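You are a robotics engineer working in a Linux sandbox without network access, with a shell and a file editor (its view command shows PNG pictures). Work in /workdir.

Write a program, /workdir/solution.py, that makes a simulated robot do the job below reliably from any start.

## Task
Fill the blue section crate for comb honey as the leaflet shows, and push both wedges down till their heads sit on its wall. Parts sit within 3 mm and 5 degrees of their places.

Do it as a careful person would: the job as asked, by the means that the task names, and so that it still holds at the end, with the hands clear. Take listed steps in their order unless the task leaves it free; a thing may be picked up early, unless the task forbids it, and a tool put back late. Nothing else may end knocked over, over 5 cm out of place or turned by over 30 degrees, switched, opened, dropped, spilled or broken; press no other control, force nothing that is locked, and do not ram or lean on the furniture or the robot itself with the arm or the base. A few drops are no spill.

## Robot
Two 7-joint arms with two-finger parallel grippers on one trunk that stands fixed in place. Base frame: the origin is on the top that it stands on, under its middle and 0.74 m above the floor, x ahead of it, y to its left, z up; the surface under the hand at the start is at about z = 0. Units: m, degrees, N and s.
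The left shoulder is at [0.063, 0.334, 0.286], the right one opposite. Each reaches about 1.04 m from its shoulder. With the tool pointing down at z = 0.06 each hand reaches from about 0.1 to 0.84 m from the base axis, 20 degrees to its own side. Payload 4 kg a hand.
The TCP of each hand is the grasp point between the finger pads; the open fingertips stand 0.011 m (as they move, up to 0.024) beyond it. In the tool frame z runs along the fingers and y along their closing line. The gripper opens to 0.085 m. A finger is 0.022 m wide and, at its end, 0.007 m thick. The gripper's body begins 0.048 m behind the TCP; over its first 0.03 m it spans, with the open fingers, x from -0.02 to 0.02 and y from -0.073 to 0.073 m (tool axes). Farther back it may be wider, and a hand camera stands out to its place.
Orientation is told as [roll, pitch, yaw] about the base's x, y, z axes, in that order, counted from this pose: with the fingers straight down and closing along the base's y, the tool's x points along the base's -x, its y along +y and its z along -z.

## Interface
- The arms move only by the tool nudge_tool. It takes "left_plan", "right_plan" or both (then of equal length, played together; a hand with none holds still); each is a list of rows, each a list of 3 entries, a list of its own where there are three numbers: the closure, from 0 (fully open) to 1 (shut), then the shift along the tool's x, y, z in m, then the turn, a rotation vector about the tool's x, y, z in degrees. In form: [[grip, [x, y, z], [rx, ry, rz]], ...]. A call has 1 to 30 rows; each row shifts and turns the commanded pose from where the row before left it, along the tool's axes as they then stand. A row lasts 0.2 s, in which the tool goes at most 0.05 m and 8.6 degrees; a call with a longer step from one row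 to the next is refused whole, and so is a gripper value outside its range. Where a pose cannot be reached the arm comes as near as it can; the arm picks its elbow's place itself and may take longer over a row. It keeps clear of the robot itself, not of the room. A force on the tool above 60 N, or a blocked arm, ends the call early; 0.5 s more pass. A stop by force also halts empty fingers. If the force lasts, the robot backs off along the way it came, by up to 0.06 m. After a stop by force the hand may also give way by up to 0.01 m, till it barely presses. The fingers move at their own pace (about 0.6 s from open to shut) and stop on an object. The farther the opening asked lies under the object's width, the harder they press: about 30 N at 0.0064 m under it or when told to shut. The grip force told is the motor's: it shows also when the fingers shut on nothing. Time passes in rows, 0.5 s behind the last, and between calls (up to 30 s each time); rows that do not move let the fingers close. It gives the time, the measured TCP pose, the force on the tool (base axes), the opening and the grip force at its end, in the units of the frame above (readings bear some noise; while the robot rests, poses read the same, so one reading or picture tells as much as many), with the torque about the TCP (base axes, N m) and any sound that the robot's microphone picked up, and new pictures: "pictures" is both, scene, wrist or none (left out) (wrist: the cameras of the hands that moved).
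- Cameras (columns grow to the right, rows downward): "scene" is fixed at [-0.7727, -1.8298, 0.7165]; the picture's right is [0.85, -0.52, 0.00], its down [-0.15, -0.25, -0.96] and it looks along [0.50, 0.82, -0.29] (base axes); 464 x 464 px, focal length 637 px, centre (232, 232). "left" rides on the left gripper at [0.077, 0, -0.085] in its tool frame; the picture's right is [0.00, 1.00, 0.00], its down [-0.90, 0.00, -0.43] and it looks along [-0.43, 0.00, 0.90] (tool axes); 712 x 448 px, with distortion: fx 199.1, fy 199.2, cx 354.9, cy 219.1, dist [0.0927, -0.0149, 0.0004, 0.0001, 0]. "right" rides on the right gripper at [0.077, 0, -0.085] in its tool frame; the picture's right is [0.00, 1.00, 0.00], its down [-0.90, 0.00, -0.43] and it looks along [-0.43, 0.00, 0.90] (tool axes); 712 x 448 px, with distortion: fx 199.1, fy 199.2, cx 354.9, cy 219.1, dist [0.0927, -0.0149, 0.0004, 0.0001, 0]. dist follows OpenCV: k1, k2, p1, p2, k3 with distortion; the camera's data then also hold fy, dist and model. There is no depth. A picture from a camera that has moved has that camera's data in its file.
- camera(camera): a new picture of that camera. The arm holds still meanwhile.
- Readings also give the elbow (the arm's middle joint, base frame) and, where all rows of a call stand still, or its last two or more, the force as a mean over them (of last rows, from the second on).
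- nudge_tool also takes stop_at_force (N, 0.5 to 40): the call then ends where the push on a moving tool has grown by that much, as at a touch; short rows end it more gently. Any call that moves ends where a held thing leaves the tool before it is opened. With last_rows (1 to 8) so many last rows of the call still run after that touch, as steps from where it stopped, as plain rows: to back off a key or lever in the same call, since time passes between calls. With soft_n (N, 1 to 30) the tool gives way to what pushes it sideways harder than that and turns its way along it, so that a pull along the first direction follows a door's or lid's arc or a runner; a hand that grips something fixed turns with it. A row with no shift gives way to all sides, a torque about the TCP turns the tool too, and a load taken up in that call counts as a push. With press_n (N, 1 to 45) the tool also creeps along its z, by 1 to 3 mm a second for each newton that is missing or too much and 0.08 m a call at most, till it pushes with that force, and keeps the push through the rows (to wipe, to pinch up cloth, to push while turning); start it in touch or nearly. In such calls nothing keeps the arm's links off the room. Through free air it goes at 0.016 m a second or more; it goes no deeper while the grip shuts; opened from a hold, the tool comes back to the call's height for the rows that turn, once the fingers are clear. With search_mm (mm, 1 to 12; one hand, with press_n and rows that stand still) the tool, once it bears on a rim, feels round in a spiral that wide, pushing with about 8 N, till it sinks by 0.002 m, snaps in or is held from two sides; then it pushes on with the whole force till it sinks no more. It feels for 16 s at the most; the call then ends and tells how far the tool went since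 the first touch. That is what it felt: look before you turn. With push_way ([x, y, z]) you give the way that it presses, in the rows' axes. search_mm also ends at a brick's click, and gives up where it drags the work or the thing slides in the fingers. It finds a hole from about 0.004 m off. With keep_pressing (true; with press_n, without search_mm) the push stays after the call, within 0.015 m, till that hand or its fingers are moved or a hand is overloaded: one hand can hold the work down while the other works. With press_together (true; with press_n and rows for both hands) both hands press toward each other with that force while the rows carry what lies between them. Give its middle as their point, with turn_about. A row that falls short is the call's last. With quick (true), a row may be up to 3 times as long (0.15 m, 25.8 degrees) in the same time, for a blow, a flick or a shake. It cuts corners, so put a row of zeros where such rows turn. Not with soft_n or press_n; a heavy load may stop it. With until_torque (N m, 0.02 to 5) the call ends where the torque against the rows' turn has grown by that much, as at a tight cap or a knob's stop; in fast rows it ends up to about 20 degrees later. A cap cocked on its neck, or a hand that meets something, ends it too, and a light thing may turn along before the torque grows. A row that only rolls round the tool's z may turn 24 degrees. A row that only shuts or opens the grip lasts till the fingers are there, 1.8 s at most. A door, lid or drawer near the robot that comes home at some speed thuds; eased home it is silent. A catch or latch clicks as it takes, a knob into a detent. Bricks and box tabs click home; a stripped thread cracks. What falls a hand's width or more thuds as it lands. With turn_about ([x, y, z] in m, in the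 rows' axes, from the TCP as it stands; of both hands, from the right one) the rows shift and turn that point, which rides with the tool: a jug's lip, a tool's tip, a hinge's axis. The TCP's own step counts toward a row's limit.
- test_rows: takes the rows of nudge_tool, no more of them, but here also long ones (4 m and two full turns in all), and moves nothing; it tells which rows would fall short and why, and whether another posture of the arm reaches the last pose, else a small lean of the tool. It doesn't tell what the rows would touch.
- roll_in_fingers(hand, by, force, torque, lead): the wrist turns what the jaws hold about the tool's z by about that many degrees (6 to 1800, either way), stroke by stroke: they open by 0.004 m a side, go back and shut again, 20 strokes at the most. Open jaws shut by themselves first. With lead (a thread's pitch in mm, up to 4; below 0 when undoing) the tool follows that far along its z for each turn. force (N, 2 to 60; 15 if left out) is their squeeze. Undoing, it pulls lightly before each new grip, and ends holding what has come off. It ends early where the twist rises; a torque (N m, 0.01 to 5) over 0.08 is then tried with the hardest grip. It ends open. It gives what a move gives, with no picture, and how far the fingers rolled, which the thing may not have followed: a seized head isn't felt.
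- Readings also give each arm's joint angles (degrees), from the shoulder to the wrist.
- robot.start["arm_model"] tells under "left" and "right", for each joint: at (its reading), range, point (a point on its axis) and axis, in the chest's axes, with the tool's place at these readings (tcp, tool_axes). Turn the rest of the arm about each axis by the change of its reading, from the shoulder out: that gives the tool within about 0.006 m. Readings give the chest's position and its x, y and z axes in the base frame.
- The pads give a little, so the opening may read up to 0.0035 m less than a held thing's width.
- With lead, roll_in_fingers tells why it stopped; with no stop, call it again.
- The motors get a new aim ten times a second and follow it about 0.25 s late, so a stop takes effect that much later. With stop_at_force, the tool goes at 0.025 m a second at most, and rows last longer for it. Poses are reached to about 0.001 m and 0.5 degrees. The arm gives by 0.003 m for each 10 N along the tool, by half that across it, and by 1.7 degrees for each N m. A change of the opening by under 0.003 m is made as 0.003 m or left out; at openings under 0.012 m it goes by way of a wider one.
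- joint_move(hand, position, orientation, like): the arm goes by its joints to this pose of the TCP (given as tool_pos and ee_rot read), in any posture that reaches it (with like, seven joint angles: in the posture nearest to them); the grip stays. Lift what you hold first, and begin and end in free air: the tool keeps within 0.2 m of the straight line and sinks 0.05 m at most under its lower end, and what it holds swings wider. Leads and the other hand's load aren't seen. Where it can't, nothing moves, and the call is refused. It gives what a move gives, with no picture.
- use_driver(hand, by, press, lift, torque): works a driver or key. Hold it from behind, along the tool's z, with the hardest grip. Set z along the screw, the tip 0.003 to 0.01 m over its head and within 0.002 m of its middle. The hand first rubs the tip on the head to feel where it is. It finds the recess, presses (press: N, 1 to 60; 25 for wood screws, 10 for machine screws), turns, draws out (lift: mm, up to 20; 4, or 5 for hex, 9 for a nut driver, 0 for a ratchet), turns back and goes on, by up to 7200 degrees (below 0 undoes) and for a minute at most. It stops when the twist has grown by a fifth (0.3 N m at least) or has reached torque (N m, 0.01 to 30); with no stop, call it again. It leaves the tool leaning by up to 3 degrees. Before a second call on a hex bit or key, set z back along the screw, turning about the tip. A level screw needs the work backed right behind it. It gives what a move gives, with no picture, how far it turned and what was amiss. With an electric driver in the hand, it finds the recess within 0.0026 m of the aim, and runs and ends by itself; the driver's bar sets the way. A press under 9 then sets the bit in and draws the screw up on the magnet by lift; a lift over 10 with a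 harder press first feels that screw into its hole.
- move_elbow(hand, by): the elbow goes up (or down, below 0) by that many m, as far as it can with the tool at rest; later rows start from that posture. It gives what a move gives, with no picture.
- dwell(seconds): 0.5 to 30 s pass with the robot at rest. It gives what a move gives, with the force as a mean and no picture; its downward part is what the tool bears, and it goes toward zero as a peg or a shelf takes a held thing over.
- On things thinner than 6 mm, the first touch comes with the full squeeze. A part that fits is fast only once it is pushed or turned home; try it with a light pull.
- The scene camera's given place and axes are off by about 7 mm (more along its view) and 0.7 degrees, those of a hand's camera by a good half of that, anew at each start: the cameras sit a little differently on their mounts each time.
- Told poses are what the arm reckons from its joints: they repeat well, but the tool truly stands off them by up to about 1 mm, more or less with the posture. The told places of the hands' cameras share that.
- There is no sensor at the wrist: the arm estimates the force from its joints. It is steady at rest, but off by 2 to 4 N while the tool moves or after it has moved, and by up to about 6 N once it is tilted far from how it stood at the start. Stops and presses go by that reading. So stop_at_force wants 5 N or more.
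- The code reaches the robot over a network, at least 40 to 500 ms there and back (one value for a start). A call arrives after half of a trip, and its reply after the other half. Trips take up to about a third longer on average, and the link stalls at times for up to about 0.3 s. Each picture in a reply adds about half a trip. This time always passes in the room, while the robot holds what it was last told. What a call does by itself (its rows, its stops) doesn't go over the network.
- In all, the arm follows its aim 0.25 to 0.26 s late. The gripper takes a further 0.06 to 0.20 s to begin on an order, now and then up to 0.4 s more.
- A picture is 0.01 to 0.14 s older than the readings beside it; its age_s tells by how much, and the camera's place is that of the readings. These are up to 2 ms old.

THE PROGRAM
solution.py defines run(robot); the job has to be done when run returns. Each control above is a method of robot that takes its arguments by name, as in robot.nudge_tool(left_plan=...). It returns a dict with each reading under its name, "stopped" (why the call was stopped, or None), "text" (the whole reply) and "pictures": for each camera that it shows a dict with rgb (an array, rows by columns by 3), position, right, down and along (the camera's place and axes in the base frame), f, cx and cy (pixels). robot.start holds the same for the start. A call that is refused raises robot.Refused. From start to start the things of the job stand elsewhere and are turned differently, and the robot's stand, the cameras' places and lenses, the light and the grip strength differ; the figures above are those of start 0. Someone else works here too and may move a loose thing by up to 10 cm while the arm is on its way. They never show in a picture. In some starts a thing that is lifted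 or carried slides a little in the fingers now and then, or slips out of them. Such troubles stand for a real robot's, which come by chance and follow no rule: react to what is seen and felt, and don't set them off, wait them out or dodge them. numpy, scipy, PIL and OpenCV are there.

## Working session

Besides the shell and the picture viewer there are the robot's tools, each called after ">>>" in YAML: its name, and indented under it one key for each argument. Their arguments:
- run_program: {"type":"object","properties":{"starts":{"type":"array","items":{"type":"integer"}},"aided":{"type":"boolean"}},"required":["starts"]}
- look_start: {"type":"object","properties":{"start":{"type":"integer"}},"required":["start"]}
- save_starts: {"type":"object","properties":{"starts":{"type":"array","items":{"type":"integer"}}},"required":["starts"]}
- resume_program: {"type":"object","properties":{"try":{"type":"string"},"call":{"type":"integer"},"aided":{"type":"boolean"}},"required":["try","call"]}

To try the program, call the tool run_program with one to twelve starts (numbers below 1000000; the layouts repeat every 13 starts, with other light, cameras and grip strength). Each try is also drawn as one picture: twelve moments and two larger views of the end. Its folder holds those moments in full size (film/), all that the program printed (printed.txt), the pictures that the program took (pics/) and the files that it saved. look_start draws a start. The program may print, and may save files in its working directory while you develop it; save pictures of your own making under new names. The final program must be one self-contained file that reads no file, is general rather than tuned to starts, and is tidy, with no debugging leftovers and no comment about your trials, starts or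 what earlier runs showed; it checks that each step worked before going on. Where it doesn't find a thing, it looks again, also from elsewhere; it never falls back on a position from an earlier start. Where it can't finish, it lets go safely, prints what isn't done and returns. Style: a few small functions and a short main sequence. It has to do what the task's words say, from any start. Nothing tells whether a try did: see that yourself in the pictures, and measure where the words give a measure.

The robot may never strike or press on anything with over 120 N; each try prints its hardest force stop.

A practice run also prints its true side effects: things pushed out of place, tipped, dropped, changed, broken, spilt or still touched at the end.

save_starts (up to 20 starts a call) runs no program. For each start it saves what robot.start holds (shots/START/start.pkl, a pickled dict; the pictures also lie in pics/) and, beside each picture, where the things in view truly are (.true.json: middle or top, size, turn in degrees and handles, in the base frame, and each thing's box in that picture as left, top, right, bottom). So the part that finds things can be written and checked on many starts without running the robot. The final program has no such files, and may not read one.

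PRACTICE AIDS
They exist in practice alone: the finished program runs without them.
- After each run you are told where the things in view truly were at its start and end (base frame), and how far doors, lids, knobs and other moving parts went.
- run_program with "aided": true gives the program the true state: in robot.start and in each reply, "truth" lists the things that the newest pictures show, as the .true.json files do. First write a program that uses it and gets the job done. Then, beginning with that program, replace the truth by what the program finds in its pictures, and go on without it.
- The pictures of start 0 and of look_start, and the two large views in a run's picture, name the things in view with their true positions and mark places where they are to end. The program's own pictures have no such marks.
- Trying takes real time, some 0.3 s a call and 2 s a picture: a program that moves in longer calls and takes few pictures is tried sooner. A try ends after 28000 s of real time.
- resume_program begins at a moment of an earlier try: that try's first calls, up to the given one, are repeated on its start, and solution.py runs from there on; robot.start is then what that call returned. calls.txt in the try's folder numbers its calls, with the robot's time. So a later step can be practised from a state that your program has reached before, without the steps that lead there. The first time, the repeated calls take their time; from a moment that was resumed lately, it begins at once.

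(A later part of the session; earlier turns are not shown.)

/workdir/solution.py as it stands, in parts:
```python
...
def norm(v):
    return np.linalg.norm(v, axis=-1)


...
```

>>> run_program:
  starts: [724,725,726,727,728,729,730,731,732,733,734,735]

```text
start 724: the program ran to its end; ended at 862 s after 473 calls; force stops 0; side effects: none; picture: runs/034_start724/film.png
truly, at the start (base frame, m): section crate middle [0.248, -0.282, 0.038], turned -173.0 degrees; slotted separator middle [0.168, -0.041, 0.047], turned 87.0 degrees; honey section middle [0.363, -0.463, 0.054], turned 96.0 degrees; honey section middle [0.069, -0.461, 0.054], turned 45.0 degrees; honey section middle [0.269, -0.461, 0.054], turned 69.0 degrees; honey section middle [0.083, -0.575, 0.054], turned 160.0 degrees; follower board middle [0.118, -0.038, 0.078], turned 87.0 degrees; wedge middle [0.282, -0.138, 0.051], turned 100.0 degrees; wedge middle [0.27, -0.069, 0.051], turned 100.0 degrees; wedge rack middle [0.278, -0.104, 0.03], turned 100.0 degrees; scrap tray middle [0.275, -0.905, 0.015], turned 90.0 degrees
truly, at the end (base frame, m): section crate middle [0.249, -0.279, 0.038], turned -174.0 degrees; slotted separator middle [0.25, -0.29, 0.051], turned 6.0 degrees; honey section middle [0.303, -0.259, 0.059], turned -174.0 degrees; honey section middle [0.195, -0.27, 0.059], turned -174.0 degrees; honey section middle [0.198, -0.322, 0.059], turned -174.0 degrees; honey section middle [0.307, -0.31, 0.059], turned -174.0 degrees; follower board middle [0.245, -0.236, 0.073], turned -174.0 degrees; wedge middle [0.178, -0.227, 0.064], turned -173.0 degrees; wedge middle [0.308, -0.214, 0.064], turned -174.0 degrees; section crate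 leaflet middle [-0.115, -0.384, 0.133], turned 85.0 degrees
truly, parts that move: yellow fittings box left back ear turns from 90 (shut) to 0 (open) degrees: 0 at the start, 0 to 0 on the way, 0 at the end; yellow fittings box left side turns from 90 (shut) to 0 (open) degrees: 0 at the start, 0 to 0 on the way, 0 at the end; yellow fittings box left lid wing turns from 90 (shut) to 0 (open) degrees: 0 at the start, 0 to 0 on the way, 0 at the end; yellow fittings box back wall turns from 90 (shut) to 0 (open) degrees: -0 at the start, -0 to -0 on the way, -0 at the end; yellow fittings box lid turns from 90 (shut) to 0 (open) degrees: 0 at the start, 0 to 0 on the way, 0 at the end; yellow fittings box right side turns from 90 (shut) to 0 (open) degrees: 0 at the start, 0 to 0 on the way, 0 at the end; yellow fittings box right front ear turns from 90 (shut) to 0 (open) degrees: -0 at the start, -0 to -0 on the way, -0 at the end; yellow fittings box right back ear turns from 90 (shut) to 0 (open) degrees: 0 at the start, 0 to 0 on the way, 0 at the end
The crate is filled and wedged.

start 725: the program ran to its end; ended at 811 s after 474 calls; force stops 0; side effects: none; picture: runs/034_start725/film.png
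truly, at the start (base frame, m): section crate middle [0.197, 0.516, 0.038], turned 176.0 degrees; slotted separator middle [0.113, 0.74, 0.047], turned 112.0 degrees; honey section middle [0.338, 0.195, 0.054], turned 90.0 degrees; honey section middle [0.161, 0.224, 0.054], turned 98.0 degrees; honey section middle [0.22, 0.379, 0.054], turned 19.0 degrees; honey section middle [0.028, 0.215, 0.054], turned -141.0 degrees; follower board middle [0.067, 0.722, 0.078], turned 112.0 degrees; wedge middle [0.264, 0.685, 0.051], turned 106.0 degrees; wedge middle [0.244, 0.752, 0.051], turned 106.0 degrees; scrap tray middle [0.225, -0.155, 0.015], turned 90.0 degrees; wedge rack middle [0.256, 0.719, 0.03], turned 106.0 degrees
truly, at the end (base frame, m): section crate middle [0.199, 0.517, 0.038], turned 175.0 degrees; slotted separator middle [0.199, 0.506, 0.051], turned 175.0 degrees; honey section middle [0.255, 0.526, 0.059], turned 175.0 degrees; honey section middle [0.141, 0.485, 0.059], turned 175.0 degrees; honey section middle [0.249, 0.475, 0.059], turned -5.0 degrees; honey section middle [0.146, 0.536, 0.059], turned -5.0 degrees; follower board middle [0.203, 0.561, 0.073], turned -5.0 degrees; wedge middle [0.14, 0.582, 0.064], turned 175.0 degrees; wedge middle [0.269, 0.57, 0.064], turned 175.0 degrees; new disc middle [0.155, -0.625, 0.009], turned 160.0 degrees; board rack middle [0.089, 0.731, 0.021], turned 111.0 degrees; wedge rack middle [0.256, 0.719, 0.03], turned 106.0 degrees; section crate leaflet middle [-0.155, 0.403, 0.133], turned 94.0 degrees; cracked disc middle [0.285, -0.625, 0.009], turned 50.0 degrees
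truly, parts that move: yellow fittings box lid flap turns from 90 (shut) to 0 (open) degrees: 0 at the start, 0 to 0 on the way, 0 at the end; yellow fittings box left lid wing turns from 90 (shut) to 0 (open) degrees: 0 at the start, 0 to 0 on the way, 0 at the end; yellow fittings box lid turns from 90 (shut) to 0 (open) degrees: 0 at the start, 0 to 0 on the way, 0 at the end; yellow fittings box right lid wing turns from 90 (shut) to 0 (open) degrees: 0 at the start, 0 to 0 on the way, 0 at the end
The crate is filled and wedged.

start 726: the program ran to its end; ended at 1081 s after 405 calls; force stops 0; side effects: sc section on the floor; picture: runs/034_start726/film.png
truly, at the start (base frame, m): section crate middle [0.223, 0.246, 0.038], turned 87.0 degrees; slotted separator middle [0.238, 0.569, 0.047], turned 105.0 degrees; honey section middle [0.396, 0.171, 0.054], turned 99.0 degrees; honey section middle [0.229, 0.026, 0.054], turned 105.0 degrees; honey section middle [0.389, 0.331, 0.054], turned 22.0 degrees; honey section middle [0.077, 0.192, 0.054], turned -54.0 degrees; follower board middle [0.19, 0.556, 0.078], turned 105.0 degrees; wedge middle [0.344, 0.434, 0.051], turned 89.0 degrees; wedge middle [0.345, 0.504, 0.051], turned 89.0 degrees; wedge rack middle [0.347, 0.469, 0.03], turned 89.0 degrees; board rack middle [0.214, 0.563, 0.021], turned 105.0 degrees
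truly, at the end (base frame, m): section crate middle [0.222, 0.246, 0.038], turned 87.0 degrees; slotted separator middle [0.211, 0.246, 0.051], turned -93.0 degrees; honey section middle [0.396, 0.164, 0.054], turned 97.0 degrees; honey section middle [0.229, 0.026, 0.054], turned 105.0 degrees; honey section middle [0.077, 0.192, 0.054], turned -54.0 degrees; follower board middle [0.19, 0.556, 0.078], turned 105.0 degrees; wedge middle [0.344, 0.434, 0.051], turned 89.0 degrees; wedge middle [0.345, 0.504, 0.051], turned 89.0 degrees; board rack middle [0.214, 0.563, 0.021], turned 105.0 degrees; new disc middle [0.205, -0.775, 0.009], turned 160.0 degrees
truly, parts that move: yellow fittings box lid flap turns from 90 (shut) to 0 (open) degrees: 0 at the start, 0 to 0 on the way, 0 at the end
Trouble: the section slipped out
Trouble: can't find the section
Trouble: can't find the section
Trouble: can't find the section
Not done: a section of the back row, a section of the back row, a section of the front row, a section of the front row, the follower, a wedge, a wedge

start 727: the program ran to its end; ended at 918 s after 476 calls; force stops 0; side effects: none; picture: runs/034_start727/film.png
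truly, at the start (base frame, m): section crate middle [0.275, -0.481, 0.038], turned -177.0 degrees; slotted separator middle [0.199, -0.71, 0.047], turned -63.0 degrees; honey section middle [0.004, -0.205, 0.054], turned -132.0 degrees; honey section middle [0.032, -0.501, 0.054], turned -33.0 degrees; honey section middle [0.132, -0.161, 0.054], turned -102.0 degrees; honey section middle [0.238, -0.29, 0.054], turned -116.0 degrees; follower board middle [0.244, -0.687, 0.078], turned -63.0 degrees; wedge middle [0.053, -0.675, 0.051], turned -93.0 degrees; wedge middle [0.049, -0.745, 0.051], turned -93.0 degrees; wedge rack middle [0.049, -0.71, 0.03], turned -93.0 degrees; board rack middle [0.222, -0.698, 0.021], turned -63.0 degrees; yellow fittings box lid flap middle [0.165, -1.065, 0.002], turned to 0.0 degrees (shut 90.0, open 0.0)
truly, at the end (base frame, m): section crate middle [0.276, -0.479, 0.038], turned -177.0 degrees; slotted separator middle [0.276, -0.49, 0.051], turned 3.0 degrees; honey section middle [0.22, -0.468, 0.059], turned -177.0 degrees; honey section middle [0.223, -0.519, 0.059], turned 3.0 degrees; honey section middle [0.329, -0.462, 0.059], turned -177.0 degrees; honey section middle [0.333, -0.513, 0.059], turned -177.0 degrees; follower board middle [0.274, -0.435, 0.073], turned 3.0 degrees; wedge middle [0.208, -0.424, 0.064], turned -177.0 degrees; wedge middle [0.337, -0.416, 0.064], turned -177.0 degrees; wedge rack middle [0.049, -0.71, 0.03], turned -93.0 degrees; board rack middle [0.222, -0.698, 0.021], turned -64.0 degrees
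truly, parts that move: yellow fittings box lid flap turns from 90 (shut) to 0 (open) degrees: 0 at the start, 0 to 0 on the way, 0 at the end; yellow fittings box right lid wing turns from 90 (shut) to 0 (open) degrees: 0 at the start, 0 to 0 on the way, 0 at the end; yellow fittings box lid turns from 90 (shut) to 0 (open) degrees: 0 at the start, 0 to 0 on the way, 0 at the end; yellow fittings box left lid wing turns from 90 (shut) to 0 (open) degrees: 0 at the start, 0 to 0 on the way, 0 at the end
The crate is filled and wedged.

start 728: the program ran to its end; ended at 954 s after 450 calls; force stops 0; side effects: none; picture: runs/034_start728/film.png
truly, at the start (base frame, m): section crate middle [0.216, -0.371, 0.038], turned 90.0 degrees; slotted separator middle [0.238, -0.698, 0.047], turned -80.0 degrees; honey section middle [0.01, -0.211, 0.054], turned -78.0 degrees; honey section middle [0.094, -0.151, 0.054], turned -90.0 degrees; honey section middle [0.192, -0.138, 0.054], turned -95.0 degrees; honey section middle [0.284, -0.156, 0.054], turned -74.0 degrees; follower board middle [0.287, -0.689, 0.078], turned -80.0 degrees; wedge middle [0.123, -0.543, 0.051], turned -93.0 degrees; wedge middle [0.118, -0.612, 0.051], turned -93.0 degrees; wedge rack middle [0.119, -0.577, 0.03], turned -93.0 degrees; board rack middle [0.263, -0.693, 0.021], turned -80.0 degrees; yellow fittings box lid flap middle [0.165, -1.015, 0.002], turned to 0.0 degrees (shut 90.0, open 0.0); yellow fittings box left lid wing middle [0.064, -1.102, 0.002], turned to 0.0 degrees (shut 90.0, open 0.0); section crate leaflet middle [0.483, -0.357, 0.133], turned -82.0 degrees; yellow fittings box lid middle [0.165, -1.105, 0.002], turned to 0.0 degrees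 (shut 90.0, open 0.0); yellow fittings box right lid wing middle [0.265, -1.103, 0.002], turned to 0.0 degrees (shut 90.0, open 0.0)
truly, at the end (base frame, m): section crate middle [0.216, -0.373, 0.038], turned 91.0 degrees; slotted separator middle [0.206, -0.374, 0.051], turned -89.0 degrees; honey section middle [0.18, -0.429, 0.059], turned 91.0 degrees; honey section middle [0.23, -0.32, 0.059], turned -89.0 degrees; honey section middle [0.178, -0.32, 0.059], turned -89.0 degrees; honey section middle [0.232, -0.428, 0.059], turned -89.0 degrees; follower board middle [0.26, -0.374, 0.073], turned -89.0 degrees; wedge middle [0.274, -0.307, 0.064], turned 91.0 degrees; wedge middle [0.277, -0.437, 0.064], turned 91.0 degrees; wedge rack middle [0.119, -0.577, 0.03], turned -93.0 degrees; board rack middle [0.263, -0.693, 0.021], turned -80.0 degrees
truly, parts that move: yellow fittings box lid flap turns from 90 (shut) to 0 (open) degrees: 0 at the start, 0 to 0 on the way, 0 at the end; yellow fittings box left lid wing turns from 90 (shut) to 0 (open) degrees: 0 at the start, 0 to 0 on the way, 0 at the end; yellow fittings box lid turns from 90 (shut) to 0 (open) degrees: 0 at the start, 0 to 0 on the way, 0 at the end; yellow fittings box right lid wing turns from 90 (shut) to 0 (open) degrees: 0 at the start, 0 to 0 on the way, 0 at the end; yellow fittings box right back ear turns from 90 (shut) to 0 (open) degrees: 0 at the start, 0 to 0 on the way, 0 at the end
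The crate is filled and wedged.

start 729: the program ran to its end; ended at 1134 s after 580 calls; force stops 0; side effects: none; picture: runs/034_start729/film.png
truly, at the start (base frame, m): section crate middle [0.162, 0.058, 0.038], turned -90.0 degrees; slotted separator middle [0.18, -0.211, 0.047], turned -74.0 degrees; honey section middle [0.217, 0.392, 0.054], turned 63.0 degrees; honey section middle [0.04, 0.224, 0.054], turned -6.0 degrees; honey section middle [0.23, 0.269, 0.054], turned 8.0 degrees; honey section middle [-0.001, 0.095, 0.054], turned -6.0 degrees; follower board middle [0.229, -0.198, 0.078], turned -74.0 degrees; wedge middle [0.028, -0.147, 0.051], turned -112.0 degrees; wedge middle [0.002, -0.212, 0.051], turned -112.0 degrees; section crate leaflet middle [0.424, 0.104, 0.133], turned -85.0 degrees; board rack middle [0.205, -0.204, 0.021], turned -74.0 degrees
truly, at the end (base frame, m): section crate middle [0.16, 0.058, 0.038], turned -90.0 degrees; slotted separator middle [0.171, 0.058, 0.051], turned 90.0 degrees; honey section middle [0.146, 0.003, 0.059], turned -90.0 degrees; honey section middle [0.197, 0.113, 0.059], turned 90.0 degrees; honey section middle [0.145, 0.113, 0.059], turned 90.0 degrees; honey section middle [0.198, 0.004, 0.059], turned 90.0 degrees; follower board middle [0.116, 0.058, 0.073], turned -90.0 degrees; wedge middle [0.101, -0.008, 0.064], turned -90.0 degrees; wedge middle [0.1, 0.123, 0.064], turned -90.0 degrees; scrap tray middle [0.075, 0.655, 0.015], turned -90.0 degrees; yellow fittings box left lid wing middle [0.014, -0.652, 0.002], turned to 0.0 degrees (shut 90.0, open 0.0); yellow fittings box lid middle [0.115, -0.655, 0.002], turned to 0.0 degrees (shut 90.0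, open 0.0); yellow fittings box lid flap middle [0.115, -0.565, 0.002], turned to 0.0 degrees (shut 90.0, open 0.0); yellow fittings box back wall middle [0.115, -0.751, 0.002], turned to -0.0 degrees (shut 90.0, open 0.0); yellow fittings box left back ear middle [0.004, -0.751, 0.002], turned to 0.0 degrees (shut 90.0, open 0.0); yellow fittings box right lid wing middle [0.215, -0.652, 0.002], turned to 0.0 degrees (shut 90.0, open 0.0)
truly, parts that move: yellow fittings box left lid wing turns from 90 (shut) to 0 (open) degrees: 0 at the start, 0 to 0 on the way, 0 at the end; yellow fittings box lid turns from 90 (shut) to 0 (open) degrees: 0 at the start, 0 to 0 on the way, 0 at the end; yellow fittings box lid flap turns from 90 (shut) to 0 (open) degrees: 0 at the start, 0 to 0 on the way, 0 at the end; yellow fittings box back wall turns from 90 (shut) to 0 (open) degrees: -0 at the start, -0 to -0 on the way, -0 at the end; yellow fittings box left back ear turns from 90 (shut) to 0 (open) degrees: 0 at the start, 0 to 0 on the way, 0 at the end; yellow fittings box right lid wing turns from 90 (shut) to 0 (open) degrees: 0 at the start, 0 to 0 on the way, 0 at the end; yellow fittings box right back ear turns from 90 (shut) to 0 (open) degrees: 0 at the start, 0 to 0 on the way, 0 at the end
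Trouble: the wedge slipped out
The crate is filled and wedged.

start 730: the program ran to its end; ended at 888 s after 446 calls; force stops 0; side effects: none; picture: runs/034_start730/film.png
truly, at the start (base frame, m): section crate middle [0.215, 0.462, 0.038], turned 91.0 degrees; slotted separator middle [0.178, 0.804, 0.047], turned 86.0 degrees; honey section middle [0.344, 0.485, 0.054], turned -107.0 degrees; honey section middle [0.35, 0.272, 0.054], turned -47.0 degrees; honey section middle [0.196, 0.231, 0.054], turned 89.0 degrees; honey section middle [0.054, 0.167, 0.054], turned -30.0 degrees; follower board middle [0.128, 0.807, 0.078], turned 86.0 degrees; wedge middle [0.366, 0.649, 0.051], turned 86.0 degrees; wedge middle [0.371, 0.718, 0.051], turned 86.0 degrees; scrap tray middle [0.275, -0.105, 0.015], turned 90.0 degrees; wedge rack middle [0.371, 0.683, 0.03], turned 86.0 degrees
truly, at the end (base frame, m): section crate middle [0.213, 0.461, 0.038], turned 90.0 degrees; slotted separator middle [0.202, 0.461, 0.051], turned 90.0 degrees; honey section middle [0.177, 0.515, 0.059], turned -90.0 degrees; honey section middle [0.228, 0.515, 0.059], turned -90.0 degrees; honey section middle [0.228, 0.406, 0.059], turned 90.0 degrees; honey section middle [0.176, 0.406, 0.059], turned 89.0 degrees; follower board middle [0.258, 0.461, 0.073], turned 90.0 degrees; wedge middle [0.272, 0.396, 0.064], turned 90.0 degrees; wedge middle [0.273, 0.526, 0.064], turned 90.0 degrees; section crate leaflet middle [-0.068, 0.608, 0.133], turned 96.0 degrees; new disc middle [0.205, -0.575, 0.009], turned 160.0 degrees; board rack middle [0.153, 0.805, 0.021], turned 86.0 degrees; cracked disc middle [0.335, -0.575, 0.009], turned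 50.0 degrees; wedge rack middle [0.371, 0.683, 0.03], turned 86.0 degrees
truly, parts that move: yellow fittings box lid flap turns from 90 (shut) to 0 (open) degrees: 0 at the start, 0 to 0 on the way, 0 at the end; yellow fittings box right lid wing turns from 90 (shut) to 0 (open) degrees: 0 at the start, 0 to 0 on the way, 0 at the end; yellow fittings box lid turns from 90 (shut) to 0 (open) degrees: 0 at the start, 0 to 0 on the way, 0 at the end; yellow fittings box left lid wing turns from 90 (shut) to 0 (open) degrees: 0 at the start, 0 to 0 on the way, 0 at the end
The crate is filled and wedged.

start 731: the program ran to its end; ended at 833 s after 444 calls; force stops 0; side effects: none; picture: runs/034_start731/film.png
truly, at the start (base frame, m): section crate middle [0.201, -0.294, 0.038], turned 88.0 degrees; slotted separator middle [0.228, -0.003, 0.047], turned 81.0 degrees; honey section middle [0.108, -0.637, 0.054], turned -72.0 degrees; honey section middle [0.293, -0.519, 0.054], turned 173.0 degrees; honey section middle [0.373, -0.312, 0.054], turned 42.0 degrees; honey section middle [0.049, -0.482, 0.054], turned -82.0 degrees; follower board middle [0.178, 0.005, 0.078], turned 81.0 degrees; wedge middle [0.373, -0.078, 0.051], turned 91.0 degrees; wedge middle [0.372, -0.008, 0.051], turned 91.0 degrees; wedge rack middle [0.375, -0.043, 0.03], turned 91.0 degrees; board rack middle [0.203, 0.001, 0.021], turned 81.0 degrees
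truly, at the end (base frame, m): section crate middle [0.201, -0.294, 0.038], turned 88.0 degrees; slotted separator middle [0.19, -0.294, 0.051], turned 88.0 degrees; honey section middle [0.214, -0.35, 0.059], turned -92.0 degrees; honey section middle [0.163, -0.348, 0.059], turned 88.0 degrees; honey section middle [0.218, -0.241, 0.059], turned 88.0 degrees; honey section middle [0.166, -0.238, 0.059], turned 88.0 degrees; follower board middle [0.245, -0.296, 0.073], turned 88.0 degrees; wedge middle [0.263, -0.231, 0.064], turned 88.0 degrees; wedge middle [0.258, -0.361, 0.064], turned 88.0 degrees; fittings box leaflet middle [-0.094, 0.55, 0.133], turned 90.0 degrees; section crate leaflet middle [-0.113, -0.347, 0.133], turned 89.0 degrees
truly, parts that move: yellow fittings box left back ear turns from 90 (shut) to 0 (open) degrees: 0 at the start, 0 to 0 on the way, 0 at the end; yellow fittings box left side turns from 90 (shut) to 0 (open) degrees: 0 at the start, 0 to 0 on the way, 0 at the end; yellow fittings box left lid wing turns from 90 (shut) to 0 (open) degrees: 0 at the start, 0 to 0 on the way, 0 at the end; yellow fittings box back wall turns from 90 (shut) to 0 (open) degrees: -0 at the start, -0 to -0 on the way, -0 at the end; yellow fittings box lid turns from 90 (shut) to 0 (open) degrees: 0 at the start, 0 to 0 on the way, 0 at the end; yellow fittings box right side turns from 90 (shut) to 0 (open) degrees: 0 at the start, 0 to 0 on the way, 0 at the end; yellow fittings box right front ear turns from 90 (shut) to 0 (open) degrees: -0 at the start, -0 to -0 on the way, -0 at the end; yellow fittings box right back ear turns from 90 (shut) to 0 (open) degrees: 0 at the start, 0 to 0 on the way, 0 at the end
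The crate is filled and wedged.

start 732: the program ran to its end; ended at 768 s after 451 calls; force stops 0; side effects: none; picture: runs/034_start732/film.png
truly, at the start (base frame, m): section crate middle [0.207, -0.338, 0.038], turned 93.0 degrees; slotted separator middle [0.18, -0.062, 0.047], turned 71.0 degrees; honey section middle [0.372, -0.55, 0.054], turned 75.0 degrees; honey section middle [0.362, -0.285, 0.054], turned -43.0 degrees; honey section middle [0.21, -0.562, 0.054], turned 3.0 degrees; honey section middle [0.067, -0.468, 0.054], turned 73.0 degrees; follower board middle [0.132, -0.046, 0.078], turned 71.0 degrees; wedge middle [0.319, -0.106, 0.051], turned 58.0 degrees; wedge middle [0.355, -0.046, 0.051], turned 58.0 degrees; wedge rack middle [0.339, -0.077, 0.03], turned 58.0 degrees; scrap tray middle [0.275, -0.905, 0.015], turned 90.0 degrees
truly, at the end (base frame, m): section crate middle [0.209, -0.337, 0.038], turned 92.0 degrees; slotted separator middle [0.197, -0.337, 0.051], turned 92.0 degrees; honey section middle [0.225, -0.392, 0.059], turned 92.0 degrees; honey section middle [0.221, -0.283, 0.059], turned -88.0 degrees; honey section middle [0.169, -0.284, 0.059], turned 92.0 degrees; honey section middle [0.174, -0.394, 0.059], turned 92.0 degrees; follower board middle [0.253, -0.336, 0.073], turned 92.0 degrees; wedge middle [0.265, -0.269, 0.064], turned 92.0 degrees; wedge middle [0.271, -0.4, 0.064], turned 92.0 degrees; fittings box leaflet middle [-0.094, 0.55, 0.133], turned 90.0 degrees; yellow fittings box right front ear middle [0.124, 0.704, 0.002], turned to -0.0 degrees (shut 90.0, open 0.0); yellow fittings box middle [0.235, 0.602, 0.002], turned 180.0 degrees; yellow fittings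 box front wall middle [0.235, 0.702, 0.002], turned to -0.0 degrees (shut 90.0, open 0.0); yellow fittings box back wall middle [0.235, 0.501, 0.002], turned to -0.0 degrees (shut 90.0, open 0.0); yellow fittings box right lid wing middle [0.135, 0.402, 0.002], turned to 0.0 degrees (shut 90.0, open 0.0); section crate leaflet middle [-0.109, -0.33, 0.133], turned 88.0 degrees
truly, parts that move: yellow fittings box left back ear turns from 90 (shut) to 0 (open) degrees: 0 at the start, 0 to 0 on the way, 0 at the end; yellow fittings box left side turns from 90 (shut) to 0 (open) degrees: 0 at the start, 0 to 0 on the way, 0 at the end; yellow fittings box left lid wing turns from 90 (shut) to 0 (open) degrees: 0 at the start, 0 to 0 on the way, 0 at the end; yellow fittings box back wall turns from 90 (shut) to 0 (open) degrees: -0 at the start, -0 to -0 on the way, -0 at the end; yellow fittings box lid turns from 90 (shut) to 0 (open) degrees: 0 at the start, 0 to 0 on the way, 0 at the end; yellow fittings box right side turns from 90 (shut) to 0 (open) degrees: 0 at the start, 0 to 0 on the way, 0 at the end; yellow fittings box right front ear turns from 90 (shut) to 0 (open) degrees: -0 at the start, -0 to -0 on the way, -0 at the end; yellow fittings box front wall turns from 90 (shut) to 0 (open) degrees: -0 at the start, -0 to -0 on the way, -0 at the end
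The crate is filled and wedged.

start 733: the program ran to its end; ended at 934 s after 440 calls; force stops 0; side effects: none; picture: runs/034_start733/film.png
truly, at the start (base frame, m): section crate middle [0.587, 0.178, 0.038], turned 44.0 degrees; slotted separator middle [0.628, 0.498, 0.047], turned 59.0 degrees; honey section middle [0.418, -0.05, 0.054], turned 71.0 degrees; honey section middle [0.351, 0.063, 0.054], turned -137.0 degrees; honey section middle [0.385, 0.25, 0.054], turned 70.0 degrees; honey section middle [0.508, 0.347, 0.054], turned 131.0 degrees; follower board middle [0.585, 0.523, 0.078], turned 59.0 degrees; wedge middle [0.635, 0.372, 0.051], turned 30.0 degrees; wedge middle [0.696, 0.408, 0.051], turned 30.0 degrees; section crate leaflet middle [0.332, 0.579, 0.133], turned 47.0 degrees; board rack middle [0.606, 0.51, 0.021], turned 59.0 degrees; wedge rack middle [0.667, 0.388, 0.03], turned 30.0 degrees
truly, at the end (base frame, m): section crate middle [0.587, 0.178, 0.038], turned 43.0 degrees; slotted separator middle [0.58, 0.186, 0.051], turned 43.0 degrees; honey section middle [0.638, 0.204, 0.059], turned 43.0 degrees; honey section middle [0.602, 0.242, 0.059], turned -137.0 degrees; honey section middle [0.523, 0.168, 0.059], turned 43.0 degrees; honey section middle [0.558, 0.129, 0.059], turned 43.0 degrees; follower board middle [0.618, 0.146, 0.073], turned 43.0 degrees; wedge middle [0.58, 0.089, 0.064], turned 43.0 degrees; wedge middle [0.676, 0.179, 0.064], turned 43.0 degrees; section crate leaflet middle [0.332, 0.579, 0.133], turned 47.0 degrees; cracked disc middle [-0.17, -0.573, 0.009], turned 5.0 degrees
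truly, parts that move: yellow fittings box lid flap turns from 90 (shut) to 0 (open) degrees: 0 at the start, 0 to 0 on the way, 0 at the end
The crate is filled and wedged.

start 734: the program ran to its end; ended at 935 s after 515 calls; force stops 0; side effects: none; picture: runs/034_start734/film.png
truly, at the start (base frame, m): section crate middle [0.267, 0.078, 0.038], turned 112.0 degrees; slotted separator middle [0.261, -0.186, 0.047], turned -105.0 degrees; honey section middle [0.087, 0.209, 0.054], turned 35.0 degrees; honey section middle [0.062, 0.108, 0.054], turned -170.0 degrees; honey section middle [0.191, 0.349, 0.054], turned -53.0 degrees; honey section middle [0.323, 0.332, 0.054], turned -155.0 degrees; follower board middle [0.309, -0.199, 0.078], turned -105.0 degrees; wedge middle [0.105, 0.013, 0.051], turned -96.0 degrees; wedge middle [0.099, -0.057, 0.051], turned -96.0 degrees; section crate leaflet middle [0.52, 0.054, 0.133], turned -89.0 degrees; board rack middle [0.285, -0.193, 0.021], turned -105.0 degrees; wedge rack middle [0.1, -0.022, 0.03], turned -96.0 degrees
truly, at the end (base frame, m): section crate middle [0.269, 0.073, 0.038], turned 113.0 degrees; slotted separator middle [0.259, 0.069, 0.051], turned -67.0 degrees; honey section middle [0.257, 0.008, 0.059], turned -67.0 degrees; honey section middle [0.214, 0.108, 0.059], turned 114.0 degrees; honey section middle [0.261, 0.129, 0.059], turned -67.0 degrees; honey section middle [0.304, 0.029, 0.059], turned 113.0 degrees; follower board middle [0.31, 0.09, 0.073], turned -67.0 degrees; wedge middle [0.298, 0.157, 0.064], turned 113.0 degrees; wedge middle [0.35, 0.037, 0.064], turned 113.0 degrees; yellow fittings box left lid wing middle [0.064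, -0.602, 0.002], turned to 0.0 degrees (shut 90.0, open 0.0); yellow fittings box left back ear middle [0.054, -0.702, 0.002], turned to 0.0 degrees (shut 90.0, open 0.0); scrap tray middle [0.125, 0.705, 0.015], turned -90.0 degrees; yellow fittings box lid middle [0.165, -0.605, 0.002], turned to 0.0 degrees (shut 90.0, open 0.0); yellow fittings box back wall middle [0.165, -0.701, 0.002], turned to -0.0 degrees (shut 90.0, open 0.0); yellow fittings box lid flap middle [0.165, -0.515, 0.002], turned to 0.0 degrees (shut 90.0, open 0.0); yellow fittings box left side middle [0.054, -0.802, 0.002], turned to 0.0 degrees (shut 90.0, open 0.0)
truly, parts that move: yellow fittings box left lid wing turns from 90 (shut) to 0 (open) degrees: 0 at the start, 0 to 0 on the way, 0 at the end; yellow fittings box left back ear turns from 90 (shut) to 0 (open) degrees: 0 at the start, 0 to 0 on the way, 0 at the end; yellow fittings box lid turns from 90 (shut) to 0 (open) degrees: 0 at the start, 0 to 0 on the way, 0 at the end; yellow fittings box back wall turns from 90 (shut) to 0 (open) degrees: -0 at the start, -0 to -0 on the way, -0 at the end; yellow fittings box lid flap turns from 90 (shut) to 0 (open) degrees: 0 at the start, 0 to 0 on the way, 0 at the end; yellow fittings box left side turns from 90 (shut) to 0 (open) degrees: 0 at the start, 0 to 0 on the way, 0 at the end; yellow fittings box right lid wing turns from 90 (shut) to 0 (open) degrees: 0 at the start, 0 to 0 on the way, 0 at the end; yellow fittings box right back ear turns from 90 (shut) to 0 (open) degrees: 0 at the start, 0 to 0 on the way, 0 at the end
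Trouble: the separator slipped out
The crate is filled and wedged.

start 735: the program ran to its end; ended at 974 s after 533 calls; force stops 0; side effects: none; picture: runs/034_start735/film.png
truly, at the start (base frame, m): section crate middle [0.451, 0.285, 0.038], turned -119.0 degrees; slotted separator middle [0.72, 0.464, 0.047], turned 55.0 degrees; honey section middle [0.137, 0.226, 0.054], turned -43.0 degrees; honey section middle [0.609, 0.194, 0.054], turned 104.0 degrees; honey section middle [0.366, -0.06, 0.054], turned 129.0 degrees; honey section middle [0.526, 0.08, 0.054], turned 124.0 degrees; follower board middle [0.679, 0.493, 0.078], turned 55.0 degrees; wedge middle [0.711, 0.287, 0.051], turned 66.0 degrees; wedge middle [0.739, 0.351, 0.051], turned 66.0 degrees; section crate leaflet middle [0.384, 0.588, 0.133], turned 43.0 degrees; board rack middle [0.7, 0.479, 0.021], turned 55.0 degrees
truly, at the end (base frame, m): section crate middle [0.45, 0.285, 0.038], turned -119.0 degrees; slotted separator middle [0.46, 0.279, 0.051], turned 61.0 degrees; honey section middle [0.411, 0.244, 0.059], turned -119.0 degrees; honey section middle [0.456, 0.219, 0.059], turned 61.0 degrees; honey section middle [0.509, 0.315, 0.059], turned -119.0 degrees; honey section middle [0.464, 0.34, 0.059], turned -119.0 degrees; follower board middle [0.412, 0.306, 0.073], turned 61.0 degrees; wedge middle [0.367, 0.257, 0.064], turned -119.0 degrees; wedge middle [0.43, 0.371, 0.064], turned -119.0 degrees; section crate leaflet middle [0.384, 0.588, 0.133], turned 43.0 degrees; cracked disc middle [-0.169, -0.573, 0.009], turned 5.0 degrees
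truly, parts that move: yellow fittings box lid flap turns from 90 (shut) to 0 (open) degrees: 0 at the start, 0 to 0 on the way, 0 at the end
Trouble: the wedge slipped out
The crate is filled and wedged.
```

```bash
cd /workdir; cat runs/034_start726/calls.txt | sed -n '60,140p' | cut -c1-200; ls runs/034_start726/pics | grep png | sort -n | tr '\n' ' '
```

```text
60 129.6 s camera
61 129.9 s camera
62 132.7 s nudge_tool
63 133.9 s dwell
64 134.1 s camera
65 134.3 s camera
66 138.0 s nudge_tool
67 139.2 s dwell
68 139.4 s camera
69 139.7 s camera
70 142.4 s nudge_tool
71 143.6 s dwell
72 143.8 s camera
73 144.1 s camera
74 145.7 s nudge_tool
75 146.8 s dwell
76 147.0 s camera
77 147.3 s camera
78 149.2 s nudge_tool
79 151.3 s nudge_tool
80 152.4 s nudge_tool
81 153.5 s dwell
82 153.7 s camera
83 154.0 s camera
84 174.3 s joint_move
85 178.5 s joint_move
86 182.6 s joint_move
87 183.9 s nudge_tool
88 189.0 s joint_move
89 190.2 s dwell
90 190.4 s camera
91 194.4 s nudge_tool
92 195.6 s dwell
93 195.8 s camera
94 197.8 s nudge_tool
95 199.0 s nudge_tool
96 202.3 s nudge_tool
97 203.6 s nudge_tool
98 206.1 s joint_move
99 207.0 s nudge_tool
100 209.3 s nudge_tool
101 210.5 s dwell
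102 210.7 s camera
103 213.5 s joint_move
104 216.2 s joint_move
105 220.6 s joint_move
106 221.7 s dwell
107 221.9 s camera
108 223.8 s joint_move
109 225.3 s nudge_tool
110 226.5 s dwell
111 226.7 s camera
112 229.0 s joint_move
113 230.2 s dwell
114 230.4 s camera
115 233.5 s joint_move
116 234.7 s dwell
117 234.9 s camera
118 238.5 s joint_move
119 239.7 s dwell
120 239.8 s camera
121 243.9 s joint_move
122 245.1 s dwell
123 245.3 s camera
124 248.3 s joint_move
125 251.6 s joint_move
126 255.5 s joint_move
127 259.2 s joint_move
128 260.5 s nudge_tool
129 261.7 s dwell
130 261.9 s camera
131 264.2 s joint_move
132 265.4 s dwell
133 265.6 s camera
134 268.6 s joint_move
135 271.4 s joint_move
136 276.5 s joint_move
137 285.4 s joint_move
138 286.6 s dwell
139 286.7 s camera
140 289.0 s joint_move
000_left.png 000_right.png 000_scene.png 006_left.png 012_right.png 016_left.png 019_left.png 023_left.png 027_left.png 031_left.png 040_right.png 044_right.png 054_left.png 058_left.png 073_left.png 074_right.png 078_left.png 079_right.png 082_left.png 083_right.png 087_left.png 088_right.png 091_left.png 092_right.png 096_left.png 097_right.png 103_left.png 104_right.png 113_right.png 117_right.png 127_left.png 133_right.png 137_left.png 140_left.png 144_left.png 147_left.png 150_left.png 159_right.png 162_right.png 169_left.png 172_left.png 176_left.png 183_right.png 189_left.png 192_left.png 199_right.png 202_right.png 209_left.png 212_left.png 215_left.png 218_left.png 224_left.png 227_left.png 235_right.png 238_right.png 245_left.png 247_right.png 250_left.png 253_left.png 256_left.png 259_left.png 262_left.png 269_right.png 272_right.png 279_left.png 282_left.png 285_left.png 291_right.png 297_left.png 300_left.png 307_right.png 310_right.png 317_left.png 320_left.png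 323_left.png 326_left.png 332_left.png 335_left.png 342_right.png 345_right.png 352_right.png 354_left.png 357_left.png 360_left.png 364_left.png 367_left.png 370_left.png 376_right.png 379_right.png 386_left.png 389_left.png 392_left.png 398_right.png 404_left.png 407_left.png 413_right.png 416_right.png 423_left.png 426_left.png 429_left.png 432_left.png 437_left.png 441_left.png 448_right.png 451_right.png 
```

View /workdir/runs/034_start726/film.png

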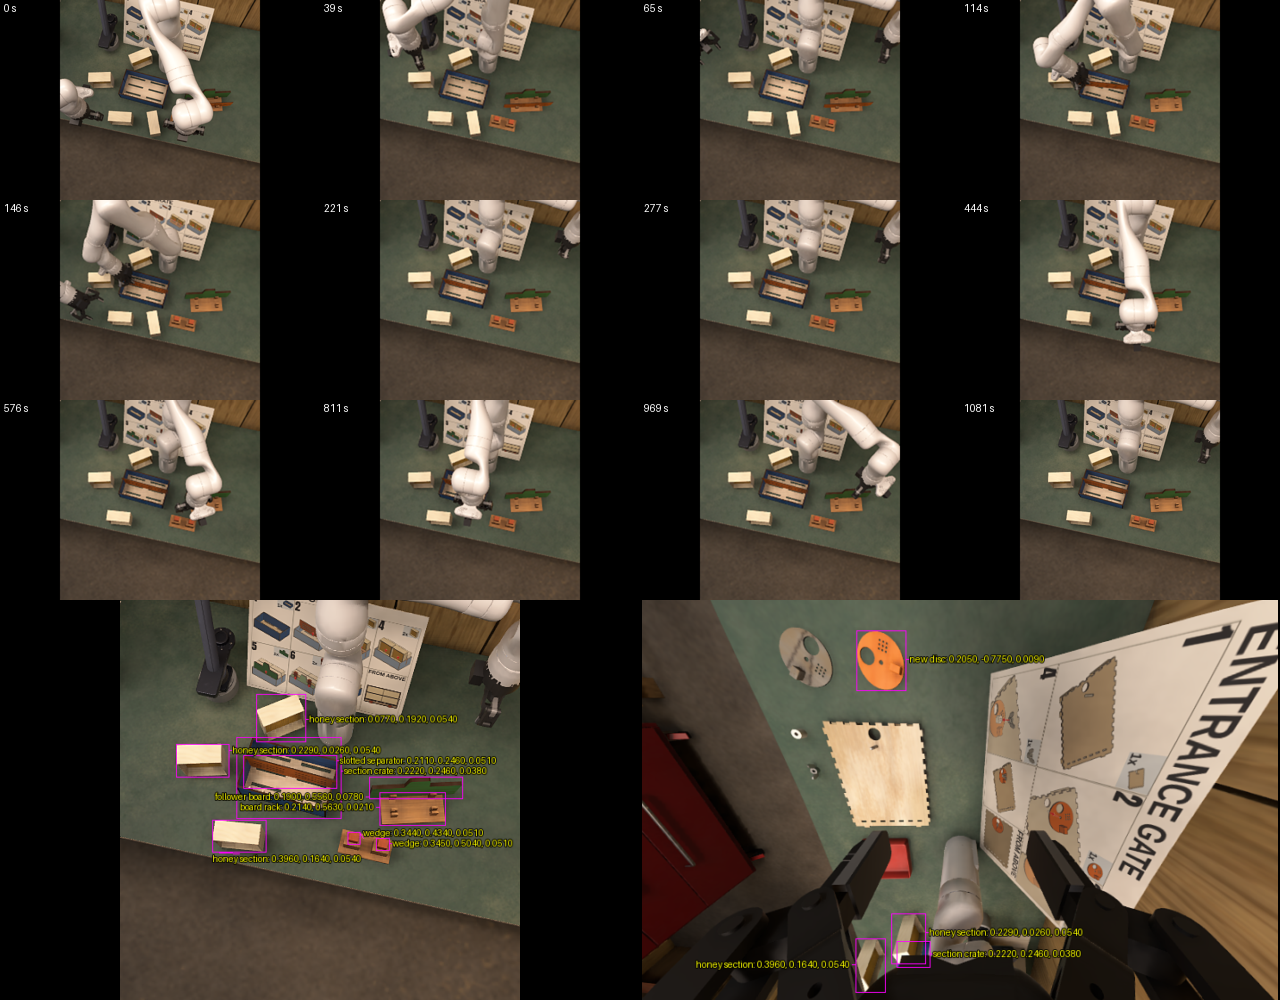

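```bash
cd /workdir; cat > /tmp/chk34.py <<'E'
import numpy as np
D={724:"249 -279 38 -174;250 -290 51 6;303 -259 59 -174;195 -270 59 -174;198 -322 59 -174;307 -310 59 -174;245 -236 73 -174;178 -227 64 -173;308 -214 64 -174",
725:"199 517 38 175;199 506 51 175;255 526 59 175;141 485 59 175;249 475 59 -5;146 536 59 -5;203 561 73 -5;140 582 64 175;269 570 64 175",
727:"276 -479 38 -177;276 -490 51 3;220 -468 59 -177;223 -519 59 3;329 -462 59 -177;333 -513 59 -177;274 -435 73 3;208 -424 64 -177;337 -416 64 -177",
728:"216 -373 38 91;206 -374 51 -89;180 -429 59 91;230 -320 59 -89;178 -320 59 -89;232 -428 59 -89;260 -374 73 -89;274 -307 64 91;277 -437 64 91",
729:"160 58 38 -90;171 58 51 90;146 3 59 -90;197 113 59 90;145 113 59 90;198 4 59 90;116 58 73 -90;101 -8 64 -90;100 123 64 -90",
730:"213 461 38 90;202 461 51 90;177 515 59 -90;228 515 59 -90;228 406 59 90;176 406 59 89;258 461 73 90;272 396 64 90;273 526 64 90",
731:"201 -294 38 88;190 -294 51 88;214 -350 59 -92;163 -348 59 88;218 -241 59 88;166 -238 59 88;245 -296 73 88;263 -231 64 88;258 -361 64 88",
732:"209 -337 38 92;197 -337 51 92;225 -392 59 92;221 -283 59 -88;169 -284 59 92;174 -394 59 92;253 -336 73 92;265 -269 64 92;271 -400 64 92",
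733:"587 178 38 43;580 186 51 43;638 204 59 43;602 242 59 -137;523 168 59 43;558 129 59 43;618 146 73 43;580 89 64 43;676 179 64 43",
734:"269 73 38 113;259 69 51 -67;257 8 59 -67;214 108 59 114;261 129 59 -67;304 29 59 113;310 90 73 -67;298 157 64 113;350 37 64 113",
735:"450 285 38 -119;460 279 51 61;411 244 59 -119;456 219 59 61;509 315 59 -119;464 340 59 -119;412 306 73 61;367 257 64 -119;430 371 64 -119"}
P=np.array([(0,11,50.5),(-54.5,37,59),(54.5,37,59),(-54.5,-15,59),(54.5,-15,59),(0,-44,72.5),(-65,-59.5,64),(65,-59.5,64)])
for s,t in D.items():
    A=np.array([r.split() for r in t.split(';')],float); a=np.radians(A[0,3]); R=np.array([[np.cos(a),-np.sin(a)],[np.sin(a),np.cos(a)]])
    L=np.c_[(A[1:,:2]-A[0,:2])@R,A[1:,2]]; d=np.linalg.norm(L[:,None]-P,axis=2)
    print(s,'worst mm %.1f'%d.min(0).max(),'all places filled',len(set(d.argmin(0)))==8,'worst deg',np.abs((A[1:,3]-A[0,3]+90)%180-90).max(),'wedges facing',np.abs((A[-2:,3]-A[0,3]+180)%360-180).max())
E
python3 /tmp/chk34.py; cmp solution.py runs/034_start735/solution.py && echo "delivered = tested"; grep -n "open(\|truth\|pickle\|print(" solution.py; python3 - <<'E'
import cv2,numpy as np
ims=[cv2.imread(f'/workdir/runs/034_start{s}/film.png')[600:] for s in (729,734,735)]
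cv2.imwrite('/tmp/m.png',np.vstack(ims))
E
```

```text
724 worst mm 1.8 all places filled True worst deg 1.0 wedges facing 1.0
725 worst mm 1.3 all places filled True worst deg 0.0 wedges facing 0.0
727 worst mm 1.4 all places filled True worst deg 0.0 wedges facing 0.0
728 worst mm 1.8 all places filled True worst deg 0.0 wedges facing 0.0
729 worst mm 1.1 all places filled True worst deg 0.0 wedges facing 0.0
730 worst mm 1.1 all places filled True worst deg 1.0 wedges facing 0.0
731 worst mm 1.2 all places filled True worst deg 0.0 wedges facing 0.0
732 worst mm 1.5 all places filled True worst deg 0.0 wedges facing 0.0
733 worst mm 1.2 all places filled True worst deg 0.0 wedges facing 0.0
734 worst mm 1.0 all places filled True worst deg 1.0 wedges facing 0.0
735 worst mm 0.9 all places filled True worst deg 0.0 wedges facing 0.0
delivered = tested
1905:            return print("The crate is filled and wedged.")
1907:            print("Trouble:", trouble)
1911:    print("Not done:", left_out or "seating all parts and the wedges")
```

View /tmp/m.png

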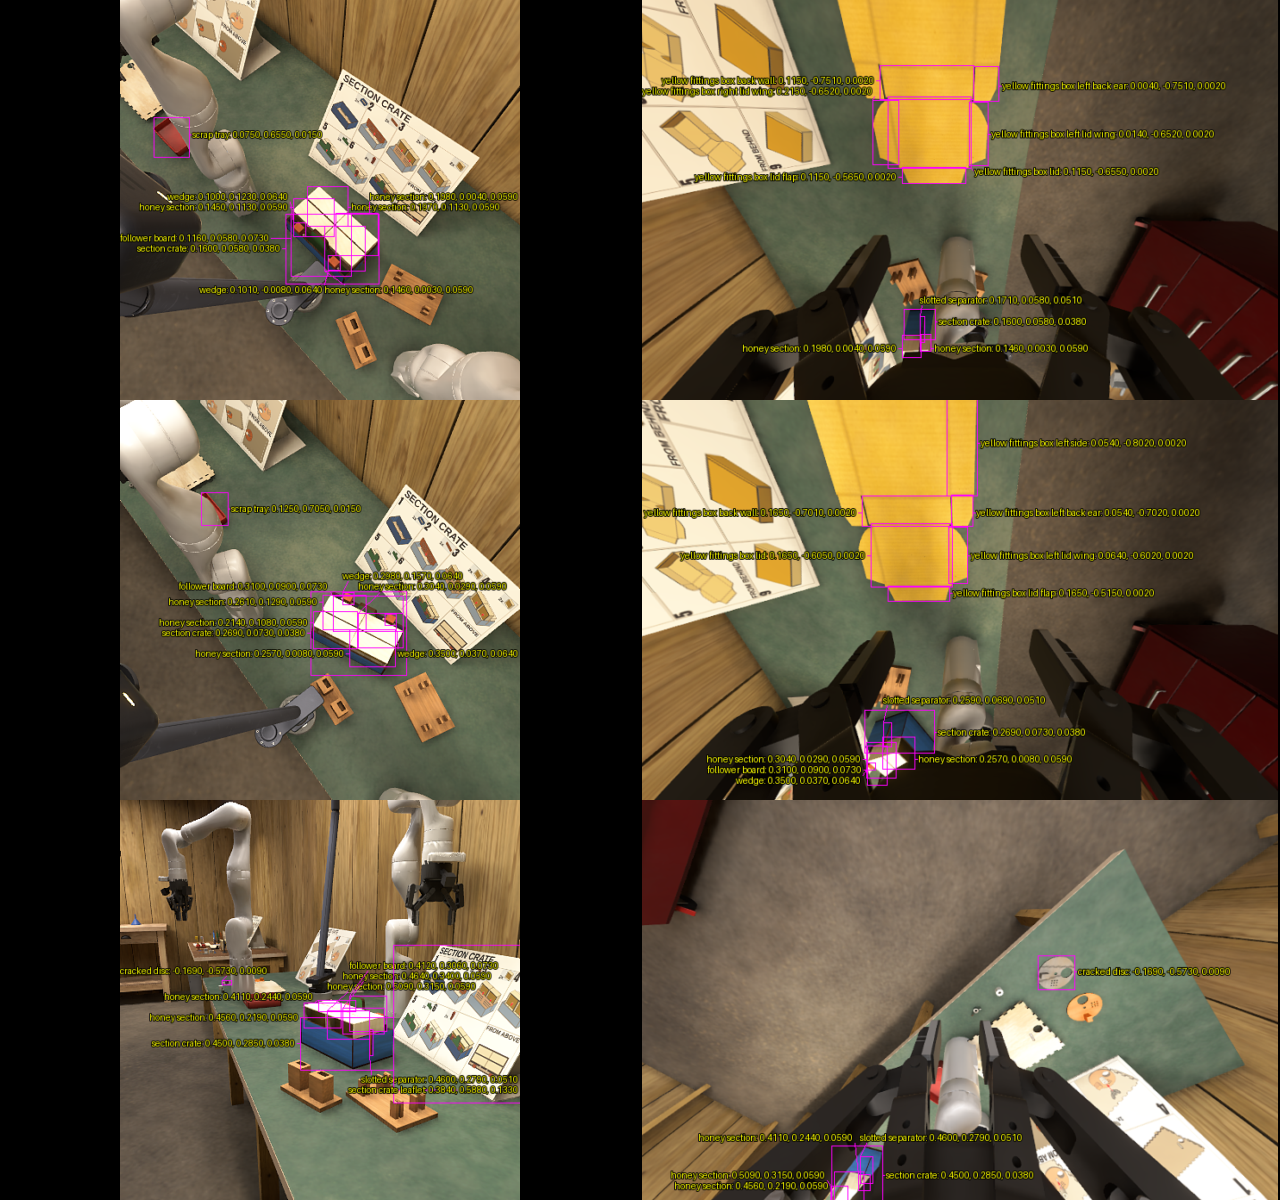

